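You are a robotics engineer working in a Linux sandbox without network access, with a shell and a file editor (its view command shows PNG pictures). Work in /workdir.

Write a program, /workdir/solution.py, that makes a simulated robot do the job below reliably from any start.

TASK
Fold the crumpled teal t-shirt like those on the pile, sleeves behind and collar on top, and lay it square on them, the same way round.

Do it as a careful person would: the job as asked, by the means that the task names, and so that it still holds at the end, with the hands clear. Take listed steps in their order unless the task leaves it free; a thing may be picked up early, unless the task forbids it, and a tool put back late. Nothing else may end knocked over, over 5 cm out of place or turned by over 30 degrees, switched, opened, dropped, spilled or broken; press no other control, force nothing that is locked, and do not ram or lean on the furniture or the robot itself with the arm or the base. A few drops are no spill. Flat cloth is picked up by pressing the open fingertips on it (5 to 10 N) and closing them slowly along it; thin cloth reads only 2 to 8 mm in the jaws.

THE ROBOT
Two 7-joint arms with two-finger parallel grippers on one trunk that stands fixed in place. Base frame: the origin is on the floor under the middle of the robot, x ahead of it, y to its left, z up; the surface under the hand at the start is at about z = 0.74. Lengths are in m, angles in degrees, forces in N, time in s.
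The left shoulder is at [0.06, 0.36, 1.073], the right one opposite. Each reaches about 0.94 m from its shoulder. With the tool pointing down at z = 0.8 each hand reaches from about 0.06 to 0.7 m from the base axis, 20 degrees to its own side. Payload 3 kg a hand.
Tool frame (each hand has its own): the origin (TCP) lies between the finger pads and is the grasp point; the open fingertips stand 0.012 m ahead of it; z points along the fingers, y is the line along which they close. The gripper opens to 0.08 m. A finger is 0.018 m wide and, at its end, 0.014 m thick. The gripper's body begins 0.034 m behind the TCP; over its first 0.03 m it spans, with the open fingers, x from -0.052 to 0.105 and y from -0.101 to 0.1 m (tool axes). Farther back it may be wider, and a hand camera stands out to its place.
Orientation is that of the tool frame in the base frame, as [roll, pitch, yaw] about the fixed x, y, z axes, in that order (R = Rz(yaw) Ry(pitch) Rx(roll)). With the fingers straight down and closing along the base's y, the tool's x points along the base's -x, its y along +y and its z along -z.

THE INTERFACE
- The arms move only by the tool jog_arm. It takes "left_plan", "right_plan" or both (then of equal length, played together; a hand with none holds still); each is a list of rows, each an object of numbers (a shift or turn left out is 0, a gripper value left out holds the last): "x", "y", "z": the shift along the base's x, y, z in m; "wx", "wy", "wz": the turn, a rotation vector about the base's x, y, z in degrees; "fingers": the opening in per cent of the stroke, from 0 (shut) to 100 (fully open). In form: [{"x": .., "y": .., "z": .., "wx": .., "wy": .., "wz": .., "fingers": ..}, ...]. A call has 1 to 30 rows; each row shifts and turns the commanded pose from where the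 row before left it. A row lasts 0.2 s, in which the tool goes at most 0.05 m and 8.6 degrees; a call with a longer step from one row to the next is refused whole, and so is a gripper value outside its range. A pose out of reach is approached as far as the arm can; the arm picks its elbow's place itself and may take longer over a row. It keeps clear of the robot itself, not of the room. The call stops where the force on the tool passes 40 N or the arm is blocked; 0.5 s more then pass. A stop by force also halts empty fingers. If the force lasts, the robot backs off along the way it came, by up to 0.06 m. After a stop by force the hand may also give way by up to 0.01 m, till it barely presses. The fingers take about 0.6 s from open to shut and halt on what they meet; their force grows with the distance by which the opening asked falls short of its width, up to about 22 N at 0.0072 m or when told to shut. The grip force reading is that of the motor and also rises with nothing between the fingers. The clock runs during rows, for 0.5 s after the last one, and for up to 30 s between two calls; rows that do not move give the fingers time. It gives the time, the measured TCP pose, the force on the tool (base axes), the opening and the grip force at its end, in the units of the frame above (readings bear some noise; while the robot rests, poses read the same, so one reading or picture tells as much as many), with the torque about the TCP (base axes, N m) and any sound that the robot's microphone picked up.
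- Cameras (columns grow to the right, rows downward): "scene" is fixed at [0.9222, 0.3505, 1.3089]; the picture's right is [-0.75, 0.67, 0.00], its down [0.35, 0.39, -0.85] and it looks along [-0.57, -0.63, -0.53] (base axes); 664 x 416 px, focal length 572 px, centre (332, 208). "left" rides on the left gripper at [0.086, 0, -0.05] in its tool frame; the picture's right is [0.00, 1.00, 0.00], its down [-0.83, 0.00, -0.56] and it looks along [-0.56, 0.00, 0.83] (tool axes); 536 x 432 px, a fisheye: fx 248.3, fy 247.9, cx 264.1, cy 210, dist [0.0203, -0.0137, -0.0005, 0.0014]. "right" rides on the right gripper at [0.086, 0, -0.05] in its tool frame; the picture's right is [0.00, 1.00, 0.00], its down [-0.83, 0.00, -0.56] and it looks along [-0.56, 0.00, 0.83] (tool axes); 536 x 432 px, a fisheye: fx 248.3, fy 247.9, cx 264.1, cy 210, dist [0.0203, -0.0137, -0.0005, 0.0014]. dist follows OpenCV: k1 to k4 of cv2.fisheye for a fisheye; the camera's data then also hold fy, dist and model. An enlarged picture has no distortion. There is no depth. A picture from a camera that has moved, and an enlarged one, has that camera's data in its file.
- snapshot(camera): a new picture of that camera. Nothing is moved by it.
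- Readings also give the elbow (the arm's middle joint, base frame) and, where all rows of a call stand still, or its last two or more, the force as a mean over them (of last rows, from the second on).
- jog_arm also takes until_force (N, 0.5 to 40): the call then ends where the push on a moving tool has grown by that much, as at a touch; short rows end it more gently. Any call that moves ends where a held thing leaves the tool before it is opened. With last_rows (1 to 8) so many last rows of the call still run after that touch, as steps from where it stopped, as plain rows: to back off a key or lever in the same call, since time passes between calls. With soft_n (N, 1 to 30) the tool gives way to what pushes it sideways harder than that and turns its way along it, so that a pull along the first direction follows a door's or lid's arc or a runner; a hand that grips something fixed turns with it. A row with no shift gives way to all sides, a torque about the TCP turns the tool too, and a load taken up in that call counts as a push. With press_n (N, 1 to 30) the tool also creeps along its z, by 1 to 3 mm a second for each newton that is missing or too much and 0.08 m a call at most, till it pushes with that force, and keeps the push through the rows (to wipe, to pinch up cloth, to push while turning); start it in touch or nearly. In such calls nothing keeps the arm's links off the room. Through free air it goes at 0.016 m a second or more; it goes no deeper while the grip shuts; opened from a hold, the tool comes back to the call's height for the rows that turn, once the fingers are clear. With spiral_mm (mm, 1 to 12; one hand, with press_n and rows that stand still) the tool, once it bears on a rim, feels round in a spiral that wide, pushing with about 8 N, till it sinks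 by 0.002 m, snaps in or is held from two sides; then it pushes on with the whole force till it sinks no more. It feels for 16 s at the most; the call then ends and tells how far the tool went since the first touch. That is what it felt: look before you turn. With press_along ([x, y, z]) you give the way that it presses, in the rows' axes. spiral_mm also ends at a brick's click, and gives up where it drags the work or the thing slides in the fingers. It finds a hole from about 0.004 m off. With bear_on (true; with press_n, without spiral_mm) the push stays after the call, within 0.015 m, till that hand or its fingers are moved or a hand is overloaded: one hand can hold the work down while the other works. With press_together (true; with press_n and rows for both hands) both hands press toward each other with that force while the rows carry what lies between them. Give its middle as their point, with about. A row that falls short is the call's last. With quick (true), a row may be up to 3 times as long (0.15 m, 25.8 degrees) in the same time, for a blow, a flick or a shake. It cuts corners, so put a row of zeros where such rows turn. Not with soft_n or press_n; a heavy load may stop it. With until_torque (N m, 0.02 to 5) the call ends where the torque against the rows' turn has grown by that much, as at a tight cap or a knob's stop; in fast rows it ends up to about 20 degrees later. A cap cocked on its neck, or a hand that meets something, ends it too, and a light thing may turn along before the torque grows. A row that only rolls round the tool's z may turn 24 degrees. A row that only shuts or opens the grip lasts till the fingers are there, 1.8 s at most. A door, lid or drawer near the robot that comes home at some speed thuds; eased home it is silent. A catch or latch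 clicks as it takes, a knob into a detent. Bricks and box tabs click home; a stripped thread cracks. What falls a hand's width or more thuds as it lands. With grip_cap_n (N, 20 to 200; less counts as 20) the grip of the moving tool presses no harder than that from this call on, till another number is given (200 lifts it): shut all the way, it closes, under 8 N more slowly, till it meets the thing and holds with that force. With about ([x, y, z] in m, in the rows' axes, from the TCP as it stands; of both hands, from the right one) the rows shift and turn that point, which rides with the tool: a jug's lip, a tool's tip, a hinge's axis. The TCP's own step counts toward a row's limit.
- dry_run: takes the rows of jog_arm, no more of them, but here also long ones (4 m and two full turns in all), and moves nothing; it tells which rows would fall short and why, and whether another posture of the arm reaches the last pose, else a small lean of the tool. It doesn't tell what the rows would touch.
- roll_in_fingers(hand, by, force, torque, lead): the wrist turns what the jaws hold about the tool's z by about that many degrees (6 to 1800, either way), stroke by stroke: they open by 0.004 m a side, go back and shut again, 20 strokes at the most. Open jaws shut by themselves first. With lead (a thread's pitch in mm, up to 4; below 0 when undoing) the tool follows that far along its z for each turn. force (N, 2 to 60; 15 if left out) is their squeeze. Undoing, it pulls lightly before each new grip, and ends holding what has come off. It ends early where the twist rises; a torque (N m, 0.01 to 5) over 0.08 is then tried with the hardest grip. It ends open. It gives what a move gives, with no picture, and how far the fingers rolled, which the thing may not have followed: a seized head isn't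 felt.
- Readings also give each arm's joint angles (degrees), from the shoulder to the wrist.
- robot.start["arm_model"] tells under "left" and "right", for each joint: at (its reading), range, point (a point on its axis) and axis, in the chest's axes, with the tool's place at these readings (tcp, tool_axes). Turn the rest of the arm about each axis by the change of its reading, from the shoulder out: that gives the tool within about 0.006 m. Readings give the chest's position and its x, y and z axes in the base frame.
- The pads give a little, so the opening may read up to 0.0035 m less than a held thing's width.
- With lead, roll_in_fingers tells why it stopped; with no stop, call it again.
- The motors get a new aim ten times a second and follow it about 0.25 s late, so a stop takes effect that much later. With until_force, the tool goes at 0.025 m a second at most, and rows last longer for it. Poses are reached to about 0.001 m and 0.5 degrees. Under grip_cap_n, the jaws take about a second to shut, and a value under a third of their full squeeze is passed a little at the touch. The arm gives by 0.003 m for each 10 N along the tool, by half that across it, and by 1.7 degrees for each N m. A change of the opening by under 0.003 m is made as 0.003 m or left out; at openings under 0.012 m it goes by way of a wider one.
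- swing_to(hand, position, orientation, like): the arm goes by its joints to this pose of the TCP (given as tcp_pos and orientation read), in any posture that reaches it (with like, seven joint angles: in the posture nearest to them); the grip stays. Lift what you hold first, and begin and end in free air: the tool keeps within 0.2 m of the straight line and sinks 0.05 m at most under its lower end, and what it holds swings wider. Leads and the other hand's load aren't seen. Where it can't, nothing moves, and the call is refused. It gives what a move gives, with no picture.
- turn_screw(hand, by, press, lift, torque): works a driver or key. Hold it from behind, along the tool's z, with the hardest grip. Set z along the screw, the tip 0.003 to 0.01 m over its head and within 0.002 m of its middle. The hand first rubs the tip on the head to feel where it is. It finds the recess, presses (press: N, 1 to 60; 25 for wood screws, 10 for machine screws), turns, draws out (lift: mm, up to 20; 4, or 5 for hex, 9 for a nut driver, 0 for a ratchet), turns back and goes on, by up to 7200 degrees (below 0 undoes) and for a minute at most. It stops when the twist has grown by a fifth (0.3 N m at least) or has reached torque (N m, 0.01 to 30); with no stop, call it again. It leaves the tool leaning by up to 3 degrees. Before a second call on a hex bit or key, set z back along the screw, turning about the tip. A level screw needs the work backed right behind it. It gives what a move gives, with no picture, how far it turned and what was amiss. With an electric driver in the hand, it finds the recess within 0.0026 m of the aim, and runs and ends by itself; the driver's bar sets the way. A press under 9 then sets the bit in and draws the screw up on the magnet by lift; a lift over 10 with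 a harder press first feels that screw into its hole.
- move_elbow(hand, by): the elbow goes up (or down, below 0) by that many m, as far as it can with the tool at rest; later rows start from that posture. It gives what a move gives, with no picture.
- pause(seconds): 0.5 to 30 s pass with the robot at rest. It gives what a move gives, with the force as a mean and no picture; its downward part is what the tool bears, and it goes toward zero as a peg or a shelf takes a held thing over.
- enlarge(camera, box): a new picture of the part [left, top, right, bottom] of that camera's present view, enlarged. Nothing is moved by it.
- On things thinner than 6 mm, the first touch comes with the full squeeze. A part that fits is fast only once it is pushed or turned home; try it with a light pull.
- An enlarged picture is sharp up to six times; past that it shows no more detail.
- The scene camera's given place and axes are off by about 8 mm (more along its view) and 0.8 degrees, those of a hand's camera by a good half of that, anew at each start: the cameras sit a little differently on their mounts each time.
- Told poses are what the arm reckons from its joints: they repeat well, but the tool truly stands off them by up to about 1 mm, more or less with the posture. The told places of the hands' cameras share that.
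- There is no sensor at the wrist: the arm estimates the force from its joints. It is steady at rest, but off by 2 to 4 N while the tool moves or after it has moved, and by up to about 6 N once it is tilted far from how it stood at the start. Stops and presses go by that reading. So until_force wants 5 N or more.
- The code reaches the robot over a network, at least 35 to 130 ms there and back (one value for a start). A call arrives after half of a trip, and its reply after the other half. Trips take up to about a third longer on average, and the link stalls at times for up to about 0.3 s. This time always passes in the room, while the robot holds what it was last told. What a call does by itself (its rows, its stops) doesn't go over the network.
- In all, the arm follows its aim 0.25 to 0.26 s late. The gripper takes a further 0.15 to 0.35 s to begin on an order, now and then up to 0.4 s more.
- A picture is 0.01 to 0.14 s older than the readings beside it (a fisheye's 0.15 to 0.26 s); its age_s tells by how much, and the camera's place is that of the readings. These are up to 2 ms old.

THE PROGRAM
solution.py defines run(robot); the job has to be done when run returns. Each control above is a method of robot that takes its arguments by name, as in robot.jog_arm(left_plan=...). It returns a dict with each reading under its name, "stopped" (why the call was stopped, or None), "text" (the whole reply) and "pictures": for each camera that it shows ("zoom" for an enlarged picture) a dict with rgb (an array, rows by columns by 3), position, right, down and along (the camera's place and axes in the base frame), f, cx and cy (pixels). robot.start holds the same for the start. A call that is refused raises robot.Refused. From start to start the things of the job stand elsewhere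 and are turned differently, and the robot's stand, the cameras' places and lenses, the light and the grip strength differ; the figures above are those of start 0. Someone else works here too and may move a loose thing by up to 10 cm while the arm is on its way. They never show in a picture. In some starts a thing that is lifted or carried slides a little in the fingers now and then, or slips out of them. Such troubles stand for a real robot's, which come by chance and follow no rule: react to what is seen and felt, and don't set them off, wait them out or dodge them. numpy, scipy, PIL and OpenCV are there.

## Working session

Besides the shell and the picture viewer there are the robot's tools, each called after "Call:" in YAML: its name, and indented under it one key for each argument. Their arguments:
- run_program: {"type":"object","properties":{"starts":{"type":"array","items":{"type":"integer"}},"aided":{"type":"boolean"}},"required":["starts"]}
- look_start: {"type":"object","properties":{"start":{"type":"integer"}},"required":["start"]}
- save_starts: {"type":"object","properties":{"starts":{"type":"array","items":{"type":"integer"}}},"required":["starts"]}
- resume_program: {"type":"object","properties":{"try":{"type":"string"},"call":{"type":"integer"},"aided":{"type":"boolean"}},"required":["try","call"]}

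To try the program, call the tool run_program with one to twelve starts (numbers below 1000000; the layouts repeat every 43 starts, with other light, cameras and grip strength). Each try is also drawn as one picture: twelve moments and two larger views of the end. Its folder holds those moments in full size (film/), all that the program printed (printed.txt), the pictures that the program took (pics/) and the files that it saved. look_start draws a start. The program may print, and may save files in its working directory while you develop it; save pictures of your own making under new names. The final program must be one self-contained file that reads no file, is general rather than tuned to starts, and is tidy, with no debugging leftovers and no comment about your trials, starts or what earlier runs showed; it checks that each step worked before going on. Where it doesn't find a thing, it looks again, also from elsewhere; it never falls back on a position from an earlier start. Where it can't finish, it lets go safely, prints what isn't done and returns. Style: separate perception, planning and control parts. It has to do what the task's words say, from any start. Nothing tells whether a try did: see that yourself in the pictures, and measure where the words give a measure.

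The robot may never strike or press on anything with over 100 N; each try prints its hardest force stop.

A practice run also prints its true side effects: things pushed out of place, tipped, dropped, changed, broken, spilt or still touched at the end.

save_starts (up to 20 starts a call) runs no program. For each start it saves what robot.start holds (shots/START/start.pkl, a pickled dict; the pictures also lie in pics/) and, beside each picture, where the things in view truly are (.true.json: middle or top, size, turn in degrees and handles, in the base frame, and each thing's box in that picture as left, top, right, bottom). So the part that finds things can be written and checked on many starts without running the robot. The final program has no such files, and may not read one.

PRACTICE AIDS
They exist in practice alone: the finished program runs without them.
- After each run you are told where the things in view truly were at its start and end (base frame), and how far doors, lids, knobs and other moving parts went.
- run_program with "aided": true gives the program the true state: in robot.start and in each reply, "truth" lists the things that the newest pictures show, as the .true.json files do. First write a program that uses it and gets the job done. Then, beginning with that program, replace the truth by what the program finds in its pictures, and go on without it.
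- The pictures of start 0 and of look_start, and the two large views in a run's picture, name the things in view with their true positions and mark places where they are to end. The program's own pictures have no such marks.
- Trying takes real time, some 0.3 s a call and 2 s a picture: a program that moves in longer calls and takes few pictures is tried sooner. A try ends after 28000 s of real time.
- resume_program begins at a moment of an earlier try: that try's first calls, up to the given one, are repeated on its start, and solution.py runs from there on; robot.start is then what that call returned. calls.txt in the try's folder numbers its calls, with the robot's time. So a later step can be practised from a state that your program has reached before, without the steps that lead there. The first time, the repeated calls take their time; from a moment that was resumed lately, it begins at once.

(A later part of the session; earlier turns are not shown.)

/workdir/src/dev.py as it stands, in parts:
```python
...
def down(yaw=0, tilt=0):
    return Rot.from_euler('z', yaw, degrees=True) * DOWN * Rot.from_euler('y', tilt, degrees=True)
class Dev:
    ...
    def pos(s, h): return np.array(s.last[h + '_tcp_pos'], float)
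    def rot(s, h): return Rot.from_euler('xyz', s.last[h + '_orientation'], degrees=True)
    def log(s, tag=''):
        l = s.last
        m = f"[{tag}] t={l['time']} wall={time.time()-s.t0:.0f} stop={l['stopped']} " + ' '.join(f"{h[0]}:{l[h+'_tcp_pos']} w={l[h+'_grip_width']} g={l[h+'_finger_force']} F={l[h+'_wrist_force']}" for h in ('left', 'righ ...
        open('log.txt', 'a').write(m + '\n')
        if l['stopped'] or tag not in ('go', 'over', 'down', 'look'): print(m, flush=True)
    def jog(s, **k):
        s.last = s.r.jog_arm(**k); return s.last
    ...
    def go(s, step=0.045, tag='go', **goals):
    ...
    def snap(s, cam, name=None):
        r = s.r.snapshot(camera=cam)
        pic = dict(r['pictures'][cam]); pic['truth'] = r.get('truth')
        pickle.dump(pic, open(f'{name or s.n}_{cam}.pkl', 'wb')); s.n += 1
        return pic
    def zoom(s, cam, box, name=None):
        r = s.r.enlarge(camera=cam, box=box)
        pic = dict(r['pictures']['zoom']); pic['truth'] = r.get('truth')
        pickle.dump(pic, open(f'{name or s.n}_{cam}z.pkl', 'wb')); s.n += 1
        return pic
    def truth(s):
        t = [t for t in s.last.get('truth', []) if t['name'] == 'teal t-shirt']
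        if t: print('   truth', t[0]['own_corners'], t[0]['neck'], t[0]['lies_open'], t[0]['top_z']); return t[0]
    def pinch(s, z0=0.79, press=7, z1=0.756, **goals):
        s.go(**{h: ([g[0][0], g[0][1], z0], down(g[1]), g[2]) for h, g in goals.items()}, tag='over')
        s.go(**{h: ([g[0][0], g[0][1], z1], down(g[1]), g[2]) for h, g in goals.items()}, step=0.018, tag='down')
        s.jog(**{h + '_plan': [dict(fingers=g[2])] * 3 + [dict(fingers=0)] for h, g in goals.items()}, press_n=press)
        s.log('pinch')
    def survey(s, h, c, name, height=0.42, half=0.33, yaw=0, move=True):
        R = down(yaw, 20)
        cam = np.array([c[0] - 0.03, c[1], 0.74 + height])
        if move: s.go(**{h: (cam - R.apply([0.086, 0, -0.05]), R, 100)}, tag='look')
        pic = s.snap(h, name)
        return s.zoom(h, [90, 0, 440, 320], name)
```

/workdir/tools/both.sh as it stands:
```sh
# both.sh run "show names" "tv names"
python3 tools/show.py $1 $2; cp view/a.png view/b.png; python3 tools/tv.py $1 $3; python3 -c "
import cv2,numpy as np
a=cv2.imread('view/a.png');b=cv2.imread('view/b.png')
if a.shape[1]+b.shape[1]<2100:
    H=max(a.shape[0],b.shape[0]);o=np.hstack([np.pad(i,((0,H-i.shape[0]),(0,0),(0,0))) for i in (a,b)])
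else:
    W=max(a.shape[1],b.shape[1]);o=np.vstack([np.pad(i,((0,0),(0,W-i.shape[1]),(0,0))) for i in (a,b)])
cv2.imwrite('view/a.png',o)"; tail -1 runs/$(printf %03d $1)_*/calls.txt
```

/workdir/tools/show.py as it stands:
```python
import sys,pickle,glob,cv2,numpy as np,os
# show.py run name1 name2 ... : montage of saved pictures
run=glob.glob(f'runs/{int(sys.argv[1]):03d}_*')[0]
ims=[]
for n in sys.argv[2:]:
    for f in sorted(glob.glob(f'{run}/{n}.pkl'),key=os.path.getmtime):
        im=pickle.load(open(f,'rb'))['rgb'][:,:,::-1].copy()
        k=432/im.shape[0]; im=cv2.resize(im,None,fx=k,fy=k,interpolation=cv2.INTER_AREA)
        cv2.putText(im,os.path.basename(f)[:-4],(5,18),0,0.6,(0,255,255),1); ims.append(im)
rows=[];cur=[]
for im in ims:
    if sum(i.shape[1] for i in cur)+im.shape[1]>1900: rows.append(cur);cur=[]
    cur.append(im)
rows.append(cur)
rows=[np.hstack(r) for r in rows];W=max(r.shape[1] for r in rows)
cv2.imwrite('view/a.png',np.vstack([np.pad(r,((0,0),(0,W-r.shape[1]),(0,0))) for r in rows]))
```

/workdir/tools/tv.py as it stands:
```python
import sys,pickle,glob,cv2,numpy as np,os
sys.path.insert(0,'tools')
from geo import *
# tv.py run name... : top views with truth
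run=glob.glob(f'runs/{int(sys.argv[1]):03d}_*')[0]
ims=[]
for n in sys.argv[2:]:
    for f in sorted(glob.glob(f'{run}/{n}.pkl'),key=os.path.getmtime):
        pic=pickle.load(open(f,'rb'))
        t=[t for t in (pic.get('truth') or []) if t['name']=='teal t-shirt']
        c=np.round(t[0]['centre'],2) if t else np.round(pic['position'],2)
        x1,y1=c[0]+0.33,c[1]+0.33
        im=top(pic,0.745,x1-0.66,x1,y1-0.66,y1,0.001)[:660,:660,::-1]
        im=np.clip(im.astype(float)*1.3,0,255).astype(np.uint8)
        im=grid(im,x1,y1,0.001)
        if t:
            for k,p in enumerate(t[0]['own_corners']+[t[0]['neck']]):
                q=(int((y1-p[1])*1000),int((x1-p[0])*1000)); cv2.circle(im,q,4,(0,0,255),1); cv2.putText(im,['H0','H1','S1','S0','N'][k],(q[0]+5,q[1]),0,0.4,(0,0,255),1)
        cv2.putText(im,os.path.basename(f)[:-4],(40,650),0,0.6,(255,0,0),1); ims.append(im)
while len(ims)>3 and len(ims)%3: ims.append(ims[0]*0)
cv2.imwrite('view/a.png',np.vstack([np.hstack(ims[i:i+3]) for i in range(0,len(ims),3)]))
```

```bash
cd /workdir; cat > tools/ms.py <<'E'
import sys,pickle,glob,cv2,numpy as np,os
# ms.py run size name... : rows = names, columns = starts
runs=sorted(glob.glob(f'runs/{int(sys.argv[1]):03d}_*'),key=lambda r:int(r.split('start')[1]))
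S=int(sys.argv[2]);ims=[]
for n in sys.argv[3:]:
    for r in runs:
        f=glob.glob(f'{r}/{n}.pkl')
        im=np.zeros((S,S,3),np.uint8)
        if f:
            a=pickle.load(open(f[0],'rb'))['rgb'][:,:,::-1]; k=S/max(a.shape[:2]); a=cv2.resize(a,None,fx=k,fy=k,interpolation=cv2.INTER_AREA)[:S,:S]
            im[:a.shape[0],:a.shape[1]]=np.clip(a*1.35,0,255)
        cv2.putText(im,r.split('start')[1]+' '+n,(5,18),0,0.6,(0,255,255),1); ims.append(im)
n=min(len(runs),2000//S)
while len(ims)%n: ims.append(ims[0]*0)
cv2.imwrite('view/a.png',np.vstack([np.hstack(ims[i:i+n]) for i in range(0,len(ims),n)]))
E
python3 tools/ms.py 15 480 a_rightz b_leftz
```

```text
(no output)
```

View /workdir/view/a.png

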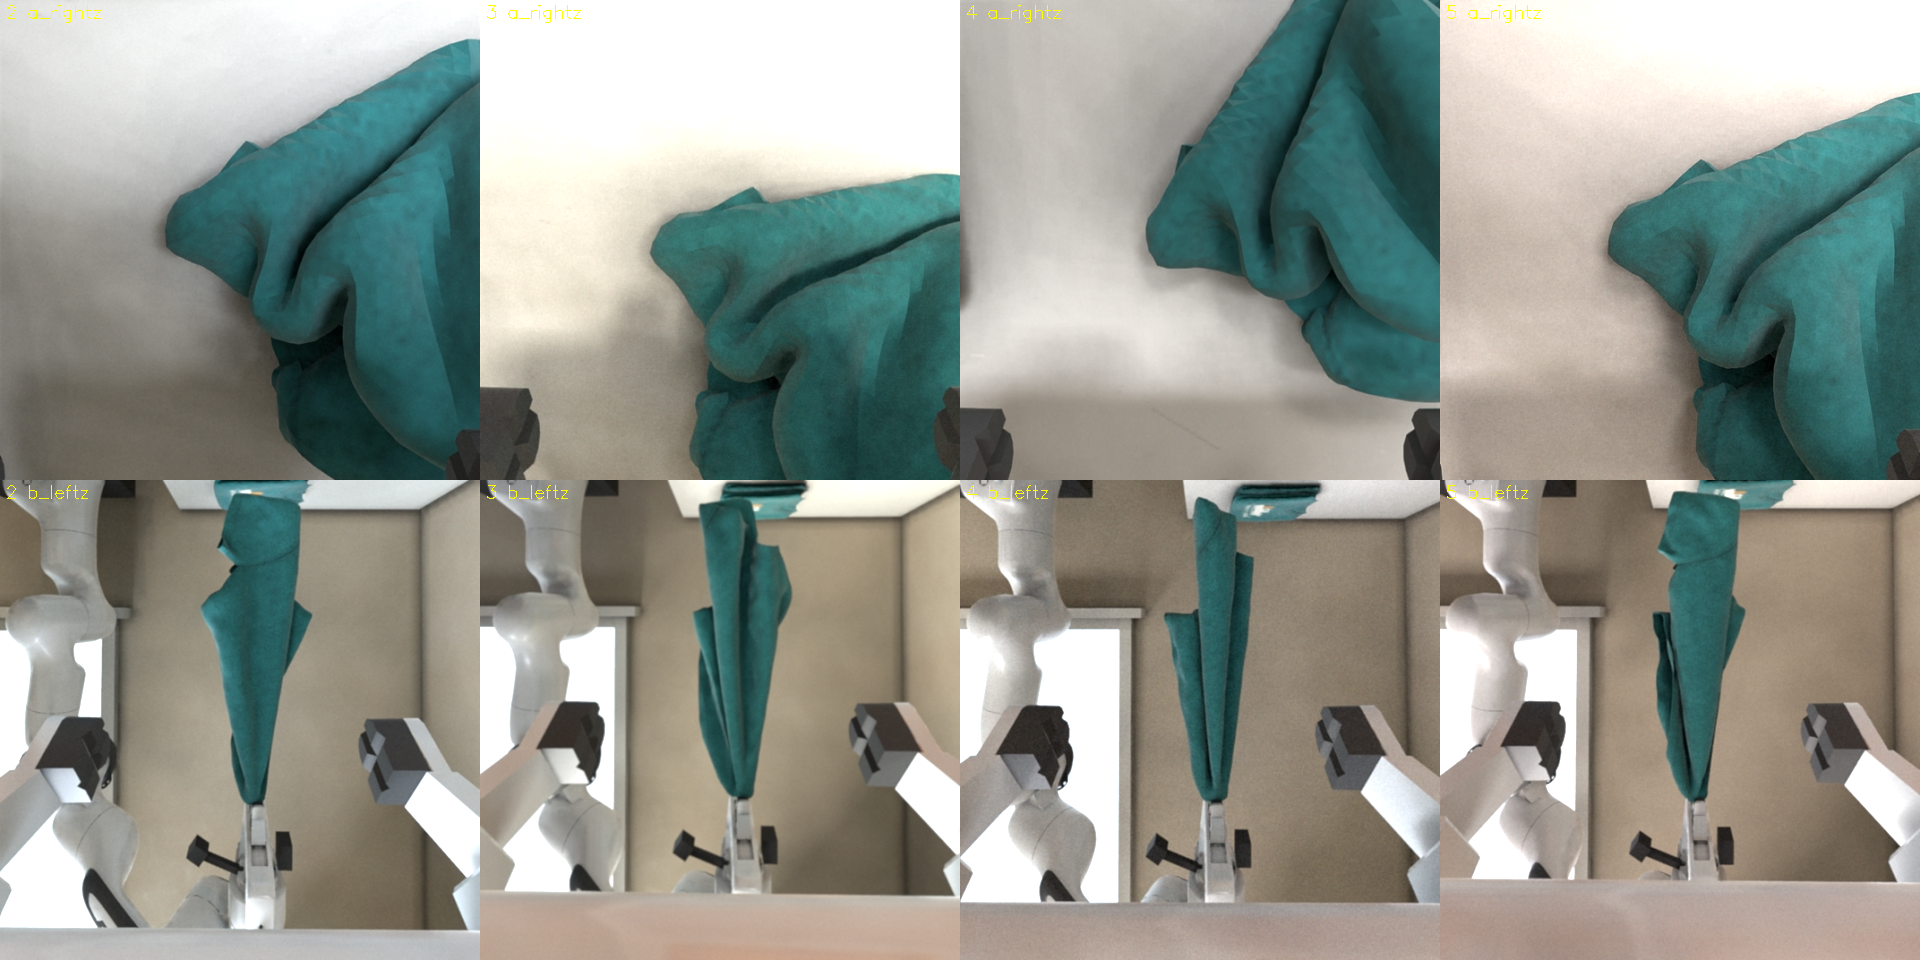

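```bash
cd /workdir; cat > exp.py <<'E'
def shake(d, axis, a, n):
    rows = [{axis: a / 2}] + [{axis: -a}, {axis: a}] * n + [{axis: -a / 2}]
    d.jog(left_plan=rows, right_plan=rows, quick=True); d.log('shake'); d.truth()
def run(robot):
    d = Dev(robot)
    d.go(left=([0.715, 0.185, 0.87], down(-90), 32), right=([0.712, -0.05, 0.87], down(90), 32))
    d.pinch(left=([0.715, 0.185], -90, 32), right=([0.712, -0.05], 90, 32))
    d.go(left=([0.55, 0.185, 1.0], down(-90)), right=([0.55, -0.05, 1.0], down(90)), step=0.045)
    d.go(left=([0.5, 0.19, 1.27], down(-90)), right=([0.5, -0.06, 1.27], down(90))); d.truth()
    shake(d, 'z', 0.14, 2)
    shake(d, 'x', 0.14, 2)
    d.snap('scene', 'a')
    d.go(left=([0.32, 0.19, 1.12],), right=([0.32, -0.06, 1.12],), step=0.045)
    d.go(left=([0.74, 0.19, 0.762],), right=([0.74, -0.06, 0.762],), step=0.045); d.truth()
    d.jog(left_plan=[dict(fingers=25)], right_plan=[dict(fingers=25)])
    d.go(left=([0.74, 0.19, 0.85],), right=([0.74, -0.06, 0.85],))
    d.go(left=([0.45, 0.35, 1.05], down()), right=([0.58, -0.03, 1.05], down(), 100)); d.truth()
    d.survey('right', [0.52, 0.06], 'b')
E
cat src/dev.py exp.py > solution.py
```

```text
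(no output)
```

Call:
resume_program:
  try: "runs/011_start1"
  call: 65
  aided: true

```text
start 1: the program ran to its end; ended at 130 s after 17 calls; force stops 0; side effects: none; picture: runs/016_start1/film.png
truly, at the start (base frame, m): teal t-shirt middle [0.52, -0.208, 0.766], its own corners (two of the hem, then the upper outer ends) [[0.454, -0.302, 0.742], [0.462, -0.128, 0.747], [0.515, -0.166, 0.741], [0.51, -0.253, 0.741]], the middle of its top edge [0.543, -0.141, 0.751], 22% lying open; folded teal t-shirt middle [0.5, -0.497, 0.771], turned -89.0 degrees; folded teal t-shirt middle [0.51, -0.493, 0.75], turned -91.0 degrees
truly, at the end (base frame, m): teal t-shirt middle [0.597, 0.066, 0.747], its own corners (two of the hem, then the upper outer ends) [[0.396, -0.092, 0.742], [0.382, 0.195, 0.749], [0.678, 0.245, 0.741], [0.65, -0.13, 0.746]], the middle of its top edge [0.743, 0.077, 0.742], 82% lying open; cell tester middle [0.491, 0.687, 0.772], turned -76.0 degrees; grease pot middle [0.423, 0.687, 0.763], turned -83.0 degrees
[pinch] t=105.0 wall=31 stop=None l:[0.7154, 0.1846, 0.7545] w=0.0036 g=30.0 F=[-1.1, 2.4, 7.8] r:[0.7126, -0.0491, 0.7544] w=0.0028 g=5.7 F=[-3.0, -0.9, 6.9]
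   truth [[0.468, -0.087, 0.909], [0.452, 0.186, 0.901], [0.529, 0.226, 1.197], [0.489, -0.111, 1.157]] [0.538, 0.063, 1.22] 0.21 1.269
[shake] t=112.9 wall=60 stop=None l:[0.5, 0.1893, 1.269] w=0.0036 g=30.2 F=[1.0, 0.8, -0.7] r:[0.5003, -0.0602, 1.2695] w=0.0025 g=5.0 F=[0.2, 0.5, -1.3]
   truth [[0.509, -0.083, 0.907], [0.486, 0.191, 0.896], [0.53, 0.228, 1.195], [0.485, -0.095, 1.153]] [0.539, 0.063, 1.215] 0.17 1.268
[shake] t=116.3 wall=72 stop=None l:[0.5018, 0.1889, 1.2666] w=0.0037 g=30.3 F=[0.9, 0.5, -2.1] r:[0.5046, -0.0647, 1.2671] w=0.0026 g=5.7 F=[2.0, -2.8, -2.9]
   truth [[0.617, -0.077, 0.924], [0.599, 0.171, 0.912], [0.474, 0.235, 1.182], [0.507, -0.093, 1.148]] [0.546, 0.062, 1.218] 0.34 1.266
   truth [[0.396, -0.092, 0.742], [0.383, 0.195, 0.749], [0.678, 0.245, 0.741], [0.65, -0.127, 0.752]] [0.742, 0.076, 0.742] 0.81 0.771
   truth [[0.396, -0.092, 0.742], [0.382, 0.195, 0.749], [0.678, 0.245, 0.741], [0.65, -0.13, 0.746]] [0.743, 0.077, 0.742] 0.82 0.769
```

```bash
cd /workdir; bash tools/both.sh 16 'a_*' 'b_rightz'
```

```text
82 130.3 s enlarge
```

View /workdir/view/a.png

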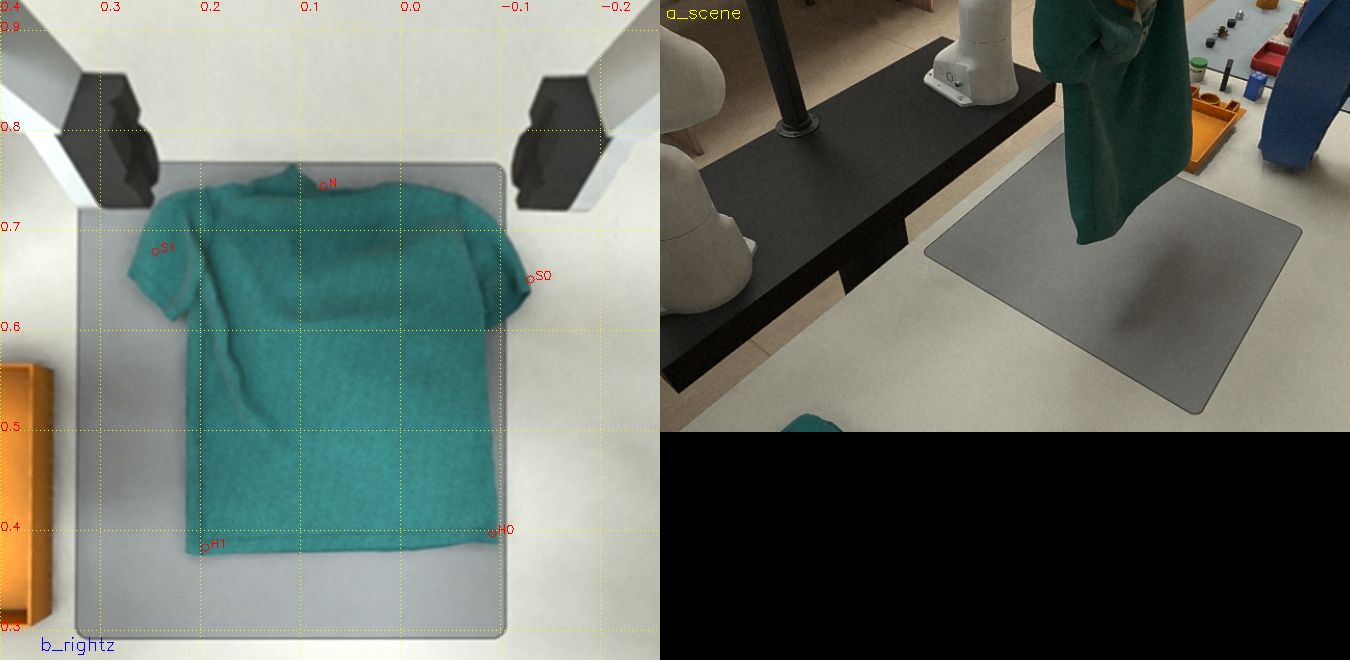

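```bash
cd /workdir; cat >> src/dev.py <<'E'
    def path(s, tag='go', **goals):
        kw = {k: goals.pop(k) for k in list(goals) if k not in ('left', 'right')}
        P = {}
        for h, pts in goals.items():
            p, R = s.pos(h), s.rot(h); rows = []
            for q in pts:
                Q = R
                if isinstance(q, tuple): q, Q = q
                rows.append(dict(zip(('x', 'y', 'z', 'wx', 'wy', 'wz'), map(float, [*(np.array(q) - p), *np.degrees((Q * R.inv()).as_rotvec())]))))
                p, R = np.array(q), Q
            P[h + '_plan'] = rows
        s.jog(**P, **kw); s.log(tag)
def arc(a, b, h, z1, n):
    t = np.linspace(0, np.pi, n + 1)[1:]; u = (1 - np.cos(t)) / 2
    return [[a[0] + (b[0] - a[0]) * k, a[1] + (b[1] - a[1]) * k, 0.756 + (z1 - 0.756) * k + h * np.sin(x)] for k, x in zip(u, t)]
E
cat > exp.py <<'E'
def fold(d, op=30, z1=0.768, **g):
    d.go(**{h: ([v[0][0], v[0][1], 0.86], down(v[2]), op) for h, v in g.items()})
    d.pinch(**{h: (v[0], v[2], op) for h, v in g.items()})
    d.path(**{h: arc(v[0], v[1], 0.42 * np.hypot(*np.subtract(v[0], v[1])), z1, 12) for h, v in g.items()})
    d.jog(**{h + '_plan': [dict(fingers=30)] for h in g})
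    d.go(**{h: (d.pos(h) + [0, 0, 0.1],) for h in g})
def run(robot):
    d = Dev(robot)
    d.go(right=([0.4, 0.0, 0.95], down()), left=([0.65, 0.3, 0.95], down()))
    fold(d, left=([0.695, 0.25], [0.695, 0.055], 0), right=([0.395, 0.205], [0.395, 0.105], 0))
    d.go(left=([0.45, 0.38, 1.0], down()), right=([0.42, -0.05, 1.0], down()))
    d.survey('right', [0.54, 0.06], 'a')
    d.go(left=([0.38, 0.15, 0.95], down()), right=([0.66, -0.15, 0.95], down()))
    fold(d, right=([0.68, -0.11], [0.68, 0.045], 0), left=([0.403, -0.088], [0.403, 0.018], 0))
    d.go(left=([0.42, 0.2, 1.0], down()), right=([0.66, -0.1, 1.0], down()))
    d.go(left=([0.45, 0.38, 1.0], down()))
    d.survey('right', [0.54, 0.06], 'b')
E
cat src/dev.py exp.py > solution.py
```

```text
(no output)
```

Call:
resume_program:
  try: "runs/016_start1"
  call: 82

```text
start 1: the program ran to its end; ended at 174 s after 25 calls; force stops 0; side effects: none; picture: runs/017_start1/film.png
truly, at the start (base frame, m): teal t-shirt middle [0.52, -0.208, 0.766], its own corners (two of the hem, then the upper outer ends) [[0.454, -0.302, 0.742], [0.462, -0.128, 0.747], [0.515, -0.166, 0.741], [0.51, -0.253, 0.741]], the middle of its top edge [0.543, -0.141, 0.751], 22% lying open; folded teal t-shirt middle [0.5, -0.497, 0.771], turned -89.0 degrees; folded teal t-shirt middle [0.51, -0.493, 0.75], turned -91.0 degrees
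truly, at the end (base frame, m): teal t-shirt middle [0.594, 0.059, 0.75], its own corners (two of the hem, then the upper outer ends) [[0.388, 0.014, 0.75], [0.381, 0.102, 0.756], [0.676, 0.063, 0.756], [0.648, 0.03, 0.76]], the middle of its top edge [0.744, 0.078, 0.742], 50% lying open; cell tester middle [0.491, 0.687, 0.772], turned -76.0 degrees; grease pot middle [0.423, 0.687, 0.763], turned -83.0 degrees; shaft oiler middle [0.355, 0.688, 0.781], turned -97.0 degrees; receiver battery middle [0.559, 0.687, 0.768], turned -104.0 degrees; spares case middle [0.627, 0.688, 0.763], turned -90.0 degrees
[pinch] t=138.2 wall=14 stop=None l:[0.6951, 0.2494, 0.7555] w=0.0024 g=34.2 F=[1.5, 0.4, 7.1] r:[0.3954, 0.2049, 0.7543] w=0.0026 g=34.0 F=[0.4, -2.2, 5.7]
[pinch] t=163.5 wall=76 stop=None l:[0.403, -0.0883, 0.7547] w=0.0023 g=33.6 F=[1.0, 1.8, 6.9] r:[0.681, -0.1085, 0.7538] w=0.0031 g=4.6 F=[-2.0, -0.9, 7.7]
```

```bash
cd /workdir; python3 tools/tv.py 17 '*_rightz'; tail -1 runs/017*/calls.txt
```

```text
107 174.4 s enlarge
```

View /workdir/view/a.png

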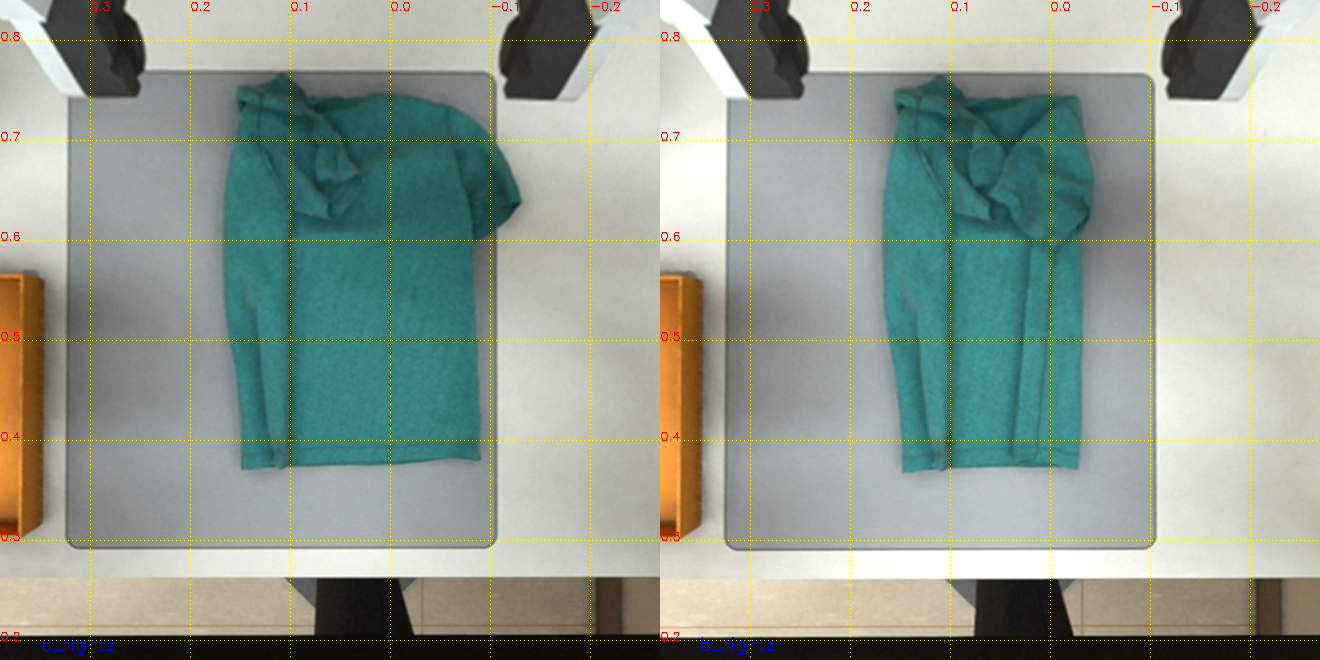

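```bash
cd /workdir; cat > exp.py <<'E'
def fold(d, op=30, z1=0.768, k=0.42, **g):
    d.go(**{h: ([v[0][0], v[0][1], 0.86], down(v[2]), op) for h, v in g.items()})
    d.pinch(**{h: (v[0], v[2], op) for h, v in g.items()})
    d.path(**{h: arc(v[0], v[1], k * np.hypot(*np.subtract(v[0], v[1])), z1, 16) for h, v in g.items()})
    d.jog(**{h + '_plan': [dict(fingers=30)] for h in g})
    d.go(**{h: (d.pos(h) + [0, 0, 0.1],) for h in g})
def run(robot):
    d = Dev(robot)
    d.go(right=([0.4, -0.1, 0.92], down(90)), left=([0.4, 0.25, 0.92], down(-90)))
    fold(d, z1=0.778, k=0.36, left=([0.382, 0.13], [0.668, 0.135], -90), right=([0.382, -0.012], [0.668, -0.007], 90))
    d.go(left=([0.45, 0.38, 1.0], down()), right=([0.6, -0.05, 1.0], down(20)))
    d.survey('right', [0.6, 0.06], 'a')
    d.snap('scene', 'a')
E
cat src/dev.py exp.py > solution.py
```

```text
(no output)
```

Call:
resume_program:
  try: "runs/017_start1"
  call: 107

```text
start 1: the program ran to its end; ended at 196 s after 13 calls; force stops 0; side effects: none; picture: runs/018_start1/film.png
truly, at the start (base frame, m): teal t-shirt middle [0.52, -0.208, 0.766], its own corners (two of the hem, then the upper outer ends) [[0.454, -0.302, 0.742], [0.462, -0.128, 0.747], [0.515, -0.166, 0.741], [0.51, -0.253, 0.741]], the middle of its top edge [0.543, -0.141, 0.751], 22% lying open; folded teal t-shirt middle [0.5, -0.497, 0.771], turned -89.0 degrees; folded teal t-shirt middle [0.51, -0.493, 0.75], turned -91.0 degrees
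truly, at the end (base frame, m): teal t-shirt middle [0.639, 0.06, 0.754], its own corners (two of the hem, then the upper outer ends) [[0.679, 0.009, 0.756], [0.687, 0.094, 0.769], [0.672, 0.063, 0.756], [0.642, 0.034, 0.755]], the middle of its top edge [0.744, 0.077, 0.742], 31% lying open; cell tester middle [0.491, 0.687, 0.772], turned -76.0 degrees; grease pot middle [0.423, 0.687, 0.763], turned -83.0 degrees; shaft oiler middle [0.355, 0.688, 0.781], turned -97.0 degrees; receiver battery middle [0.559, 0.687, 0.768], turned -104.0 degrees; spares case middle [0.627, 0.688, 0.763], turned -90.0 degrees
[pinch] t=183.4 wall=14 stop=None l:[0.3831, 0.1298, 0.7562] w=0.0025 g=33.5 F=[2.8, 1.4, 6.5] r:[0.3828, -0.0116, 0.756] w=0.0018 g=34.1 F=[0.8, -0.7, 5.8]
```

```bash
cd /workdir; bash tools/both.sh 18 a_scene '*_rightz'
```

```text
120 196.3 s snapshot
```

View /workdir/view/a.png

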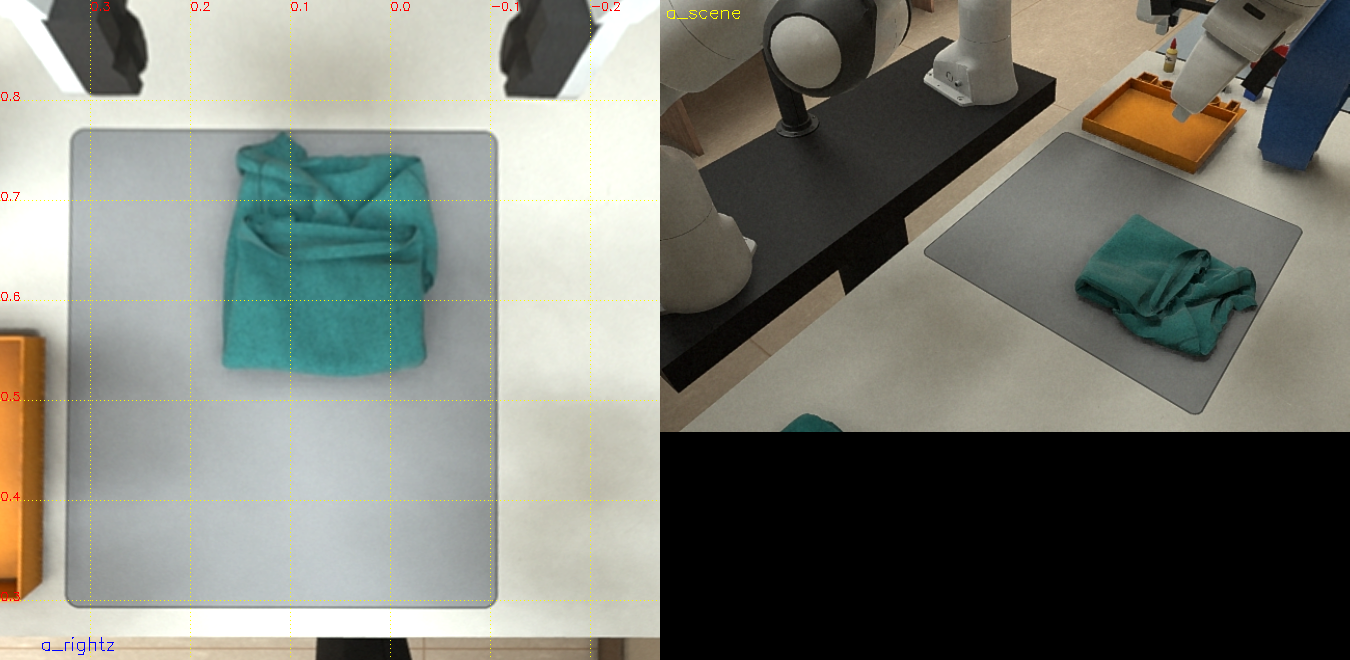

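```bash
cd /workdir; cat > exp.py <<'E'
def run(robot):
    d = Dev(robot)
    d.go(right=([0.538, 0.067, 0.86], down(90), 55), left=([0.45, 0.42, 1.0], down()))
    d.pinch(right=([0.538, 0.067], 90, 55))
    d.snap('right', 'a')
    d.path(right=[[0.538 + 0.2 * (1 - np.cos(t)), 0.067, 0.756 + 0.23 * np.sin(t)] for t in np.linspace(0, np.pi / 2, 12)[1:]])
    d.go(right=([0.68, 0.0, 1.06],), step=0.03)
    d.snap('scene', 'a')
    d.go(right=([0.6, -0.2, 1.07], down(0)), step=0.03)
    d.snap('scene', 'b')
    d.go(right=([0.615, -0.497, 1.06], down(-90)), step=0.03)
    d.snap('right', 'c')
    d.go(right=([0.61, -0.497, 1.01],), step=0.02)
    d.path(right=[[0.615 - 0.215 * np.sin(t), -0.497, 0.805 + 0.2 * np.cos(t)] for t in np.linspace(0, np.pi / 2, 18)[1:]])
    d.snap('right', 'd')
    d.jog(right_plan=[dict(fingers=50)])
    d.go(right=([0.39, -0.497, 0.9],), step=0.03)
    d.survey('right', [0.5, -0.45], 'e', height=0.35)
    d.go(right=([0.5, -0.2, 0.93], Rot.from_euler('x', -20, degrees=True) * down(-90)))
    d.zoom('right', [140, 100, 390, 300], 'f')
E
cat src/dev.py exp.py > solution.py
```

```text
(no output)
```

Call:
resume_program:
  try: "runs/018_start1"
  call: 120
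  aided: true

```text
start 1: the program ran to its end; ended at 235 s after 22 calls; force stops 0; side effects: none; picture: runs/019_start1/film.png
truly, at the start (base frame, m): teal t-shirt middle [0.52, -0.208, 0.766], its own corners (two of the hem, then the upper outer ends) [[0.454, -0.302, 0.742], [0.462, -0.128, 0.747], [0.515, -0.166, 0.741], [0.51, -0.253, 0.741]], the middle of its top edge [0.543, -0.141, 0.751], 22% lying open; folded teal t-shirt middle [0.5, -0.497, 0.771], turned -89.0 degrees; folded teal t-shirt middle [0.51, -0.493, 0.75], turned -91.0 degrees
truly, at the end (base frame, m): teal t-shirt middle [0.514, -0.5, 0.799], its own corners (two of the hem, then the upper outer ends) [[0.468, -0.48, 0.783], [0.507, -0.578, 0.791], [0.632, -0.564, 0.775], [0.628, -0.398, 0.763]], the middle of its top edge [0.544, -0.502, 0.783], 32% lying open; folded teal t-shirt middle [0.5, -0.497, 0.771], turned -89.0 degrees; folded teal t-shirt middle [0.51, -0.493, 0.75], turned -91.0 degrees; cell tester middle [0.491, 0.687, 0.772], turned -76.0 degrees; grease pot middle [0.423, 0.687, 0.763], turned -83.0 degrees; shaft oiler middle [0.355, 0.688, 0.781], turned -97.0 degrees; receiver battery middle [0.559, 0.687, 0.768], turned -104.0 degrees; spares case middle [0.627, 0.688, 0.763], turned -90.0 degrees
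[pinch] t=203.6 wall=14 stop=None l:[0.4498, 0.4195, 1.001] w=0.0245 g=0.2 F=[1.7, 0.2, 1.2] r:[0.5389, 0.0685, 0.7556] w=0.0036 g=34.1 F=[-0.4, -1.2, 7.9]
```

```bash
cd /workdir; bash tools/both.sh 19 '[abcd]_* f_*' 'e_rightz'
```

```text
142 235.4 s enlarge
```

View /workdir/view/a.png

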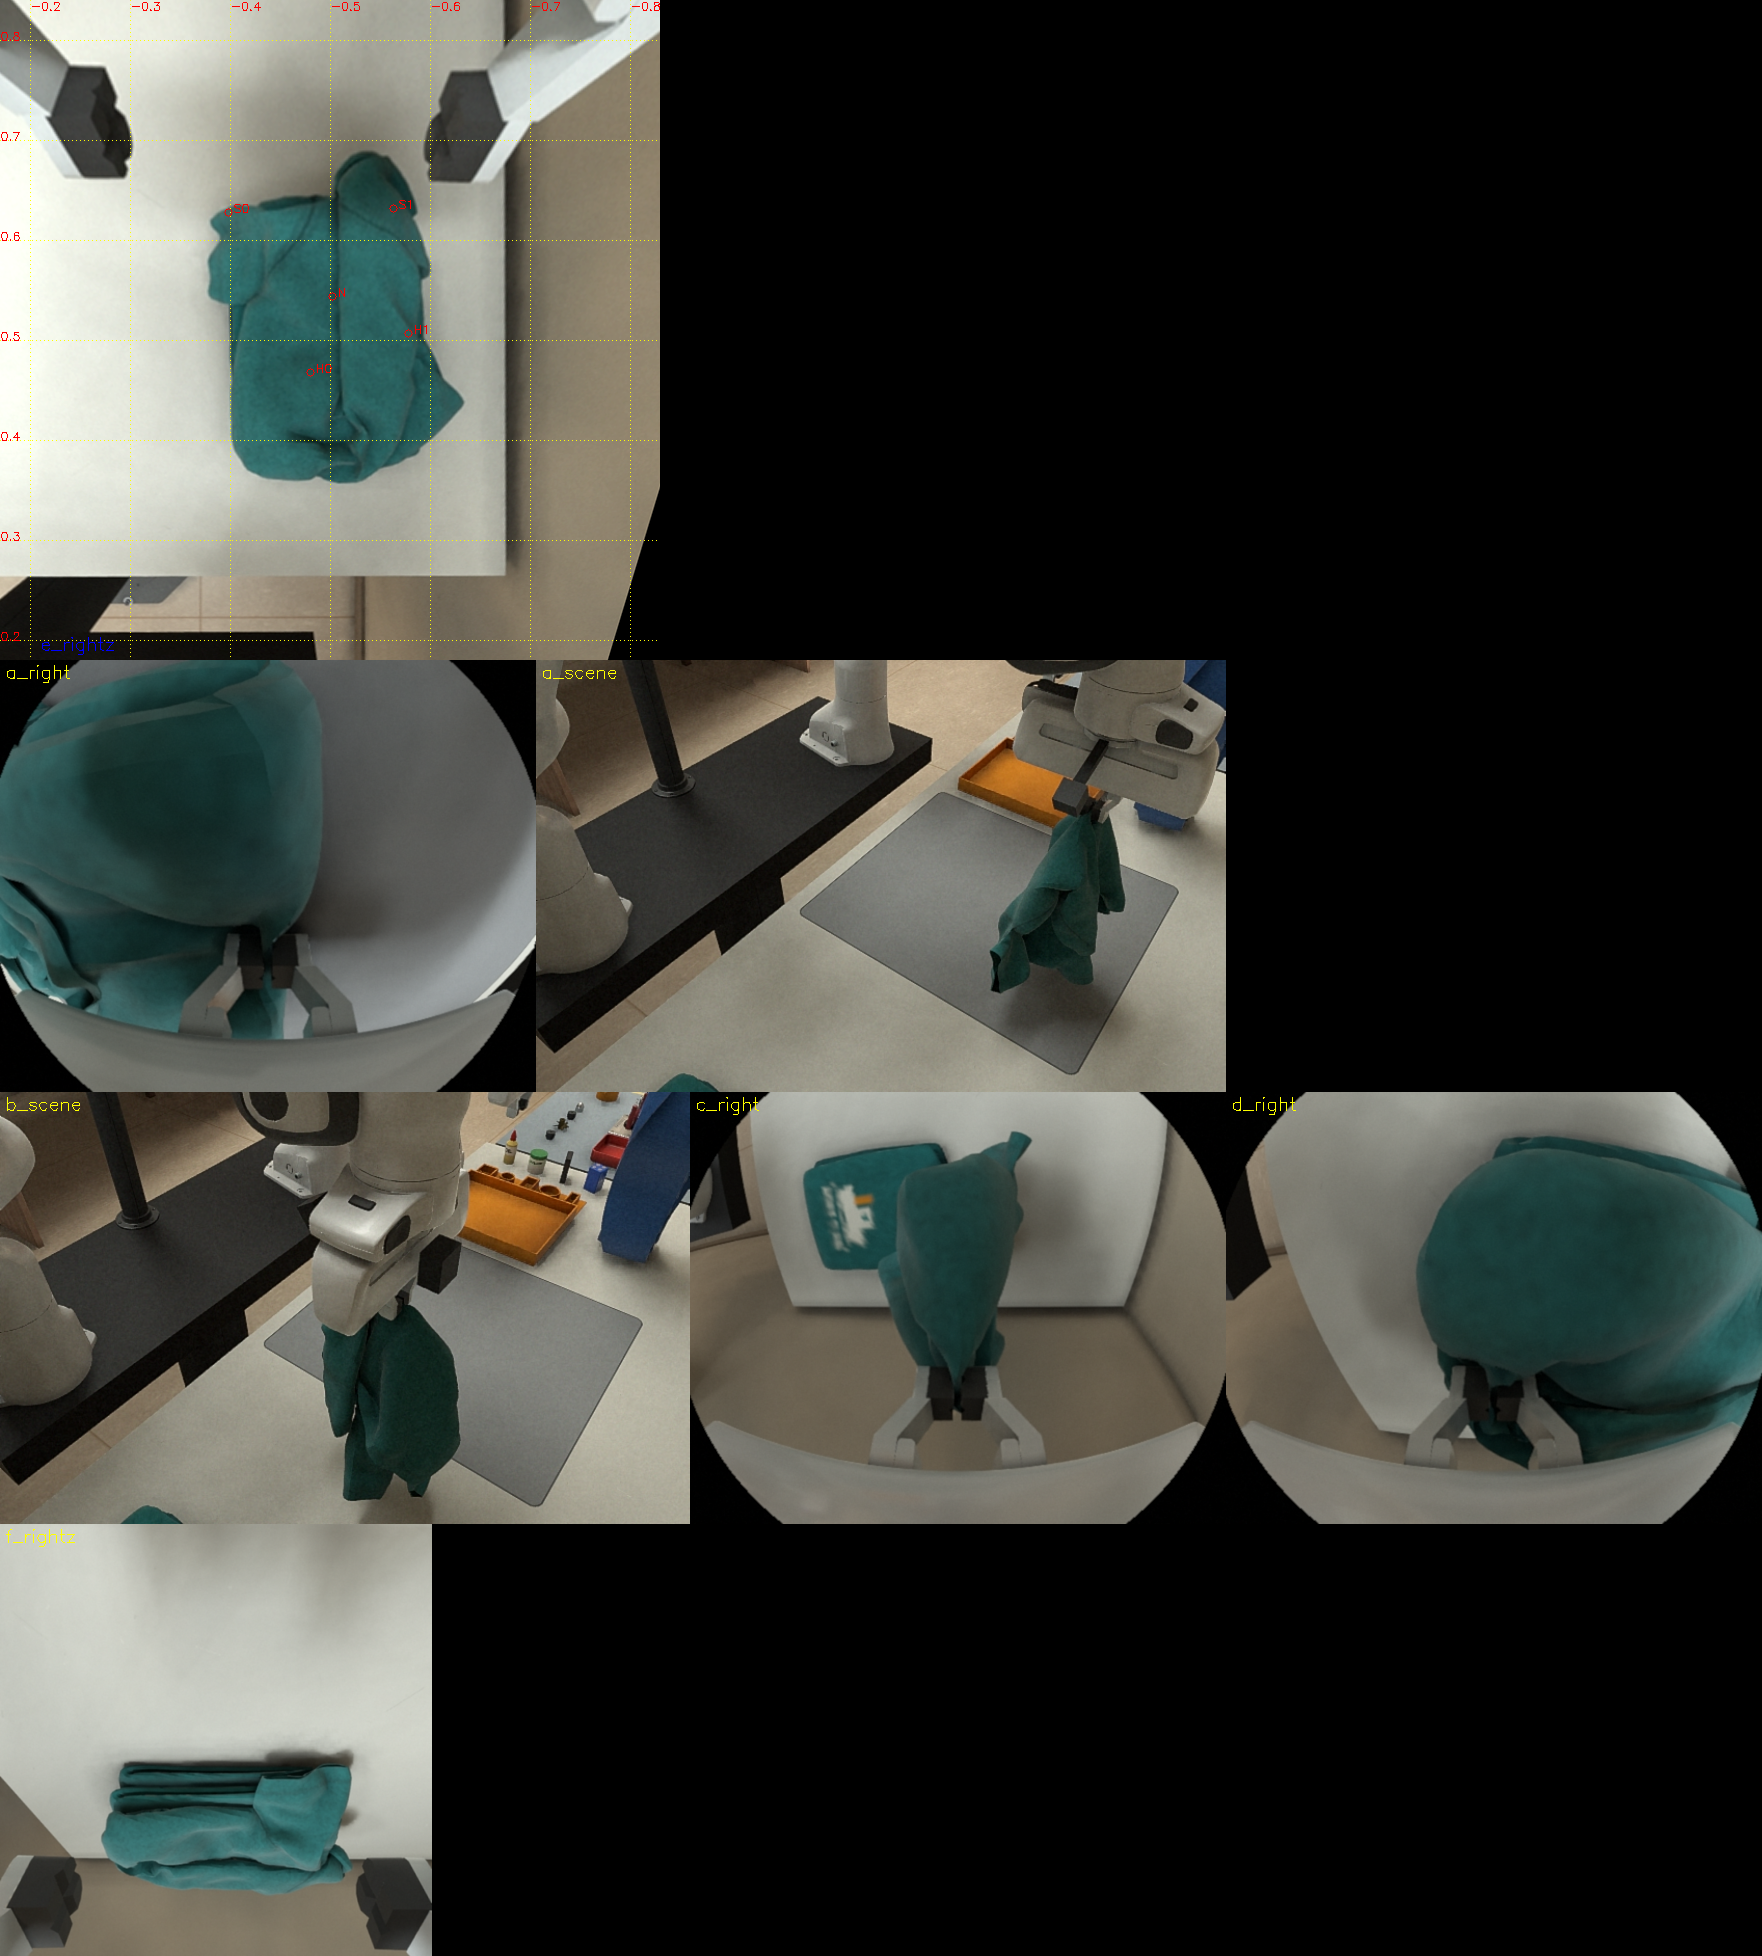

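```bash
cd /workdir; cat > exp.py <<'E'
def run(robot):
    d = Dev(robot)
    d.go(right=([0.538, -0.1, 0.9], down(90), 50), left=([0.5, 0.25, 0.9], down(-90), 50))
    d.go(right=([0.538, -0.012, 0.86], down(90), 50), left=([0.54, 0.143, 0.86], down(-90), 50))
    d.pinch(z1=0.76, right=([0.538, -0.012], 90, 50), left=([0.54, 0.143], -90, 50))
    T = np.linspace(0, np.pi / 2, 12)[1:]
    d.path(**{h: [[0.538 + 0.2 * (1 - np.cos(t)), y, 0.756 + 0.23 * np.sin(t)] for t in T] for h, y in (('left', 0.145), ('right', -0.014))})
    d.go(right=([0.68, -0.014, 1.02],), left=([0.68, 0.145, 1.02],), step=0.02)
    d.snap('scene', 'a')
    d.go(right=([0.42, -0.014, 1.02],), left=([0.42, 0.145, 1.02],), step=0.025)
    d.snap('scene', 'b')
    d.go(right=([0.42, -0.014, 0.97],), left=([0.42, 0.145, 0.97],), step=0.025)
    T = np.linspace(0, np.pi / 2, 16)[1:]
    d.path(**{h: [[0.42 + 0.23 * np.sin(t), y, 0.765 + 0.2 * np.cos(t)] for t in T] for h, y in (('left', 0.145), ('right', -0.014))})
    d.jog(right_plan=[dict(fingers=45)], left_plan=[dict(fingers=45)])
    d.go(right=([0.66, -0.014, 0.86],), left=([0.66, 0.145, 0.86],), step=0.03)
    d.go(left=([0.45, 0.42, 1.0], down()), right=([0.6, -0.05, 1.0], down(20)))
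    d.survey('right', [0.54, 0.06], 'e', height=0.35)
    d.snap('scene', 'c')
    d.go(right=([0.5, -0.497, 0.83], down(-90), 80))
    d.go(right=([0.5, -0.497, 0.798], down(-90), 80), step=0.015)
    d.jog(right_plan=[dict(x=0)] * 2 + [dict(y=0.02)] * 6, press_n=5); d.log('drag')
    print([(t['centre'], t['yaw']) for t in robot.snapshot(camera='right')['truth'] if 'folded' in t['name']])
    d.go(right=([0.5, -0.4, 0.95], down(0), 80))
    d.snap('right', 'd')
E
cat src/dev.py exp.py > solution.py
```

```text
(no output)
```

Call:
resume_program:
  try: "runs/018_start1"
  call: 120
  aided: true

```text
start 1: the program ran to its end; ended at 236 s after 25 calls; force stops 1, the hardest at 40 N; side effects: none; picture: runs/020_start1/film.png
truly, at the start (base frame, m): teal t-shirt middle [0.52, -0.208, 0.766], its own corners (two of the hem, then the upper outer ends) [[0.454, -0.302, 0.742], [0.462, -0.128, 0.747], [0.515, -0.166, 0.741], [0.51, -0.253, 0.741]], the middle of its top edge [0.543, -0.141, 0.751], 22% lying open; folded teal t-shirt middle [0.5, -0.497, 0.771], turned -89.0 degrees; folded teal t-shirt middle [0.51, -0.493, 0.75], turned -91.0 degrees
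truly, at the end (base frame, m): teal t-shirt middle [0.572, 0.062, 0.753], its own corners (two of the hem, then the upper outer ends) [[0.604, -0.007, 0.742], [0.597, 0.146, 0.742], [0.499, 0.098, 0.741], [0.531, -0.032, 0.741]], the middle of its top edge [0.434, 0.082, 0.742], 39% lying open; folded teal t-shirt middle [0.502, -0.486, 0.771], turned -88.0 degrees; folded teal t-shirt middle [0.512, -0.486, 0.75], turned -91.0 degrees; cell tester middle [0.491, 0.687, 0.772], turned -76.0 degrees; grease pot middle [0.423, 0.687, 0.763], turned -83.0 degrees; shaft oiler middle [0.355, 0.688, 0.781], turned -97.0 degrees; receiver battery middle [0.559, 0.687, 0.768], turned -104.0 degrees; spares case middle [0.627, 0.688, 0.763], turned -90.0 degrees
[pinch] t=204.7 wall=20 stop=None l:[0.5411, 0.143, 0.7613] w=0.0048 g=34.1 F=[1.6, 1.0, 7.0] r:[0.54, -0.0106, 0.7614] w=0.0056 g=34.0 F=[1.7, -0.2, 7.7]
[drag] t=233.0 wall=137 stop=stopped in row 8 (right hand): the force on the tool passed its limit at 40 N (the readings are from after the stop); the commanded pose is now the measured one l:[0.4503, 0.4199, 1.0008] w=0.0356 g=0.1 F=[-0.1, -0.4, 2.1] r:[0.5004, -0.4218, 0.7919] w=0.0638 g=0.0 F=[-0.8, -0.4, -1.1]
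[([0.502, -0.486, 0.77], -88.0), ([0.512, -0.486, 0.75], -91.0)]
```

```bash
cd /workdir; python3 tools/tv.py 20 e_rightz; python3 - <<'E'
import cv2,pickle,numpy as np
a=cv2.imread('view/a.png')[130:530,130:530]
ims=[a]+[cv2.resize(pickle.load(open(f'runs/020_start1/{n}.pkl','rb'))['rgb'][:400,100:560,::-1],(400,400) if 0 else None,fx=1,fy=1) for n in ['a_scene','b_scene','c_scene']]
cv2.imwrite('view/a.png',np.hstack(ims))
E
```

```text
(no output)
```

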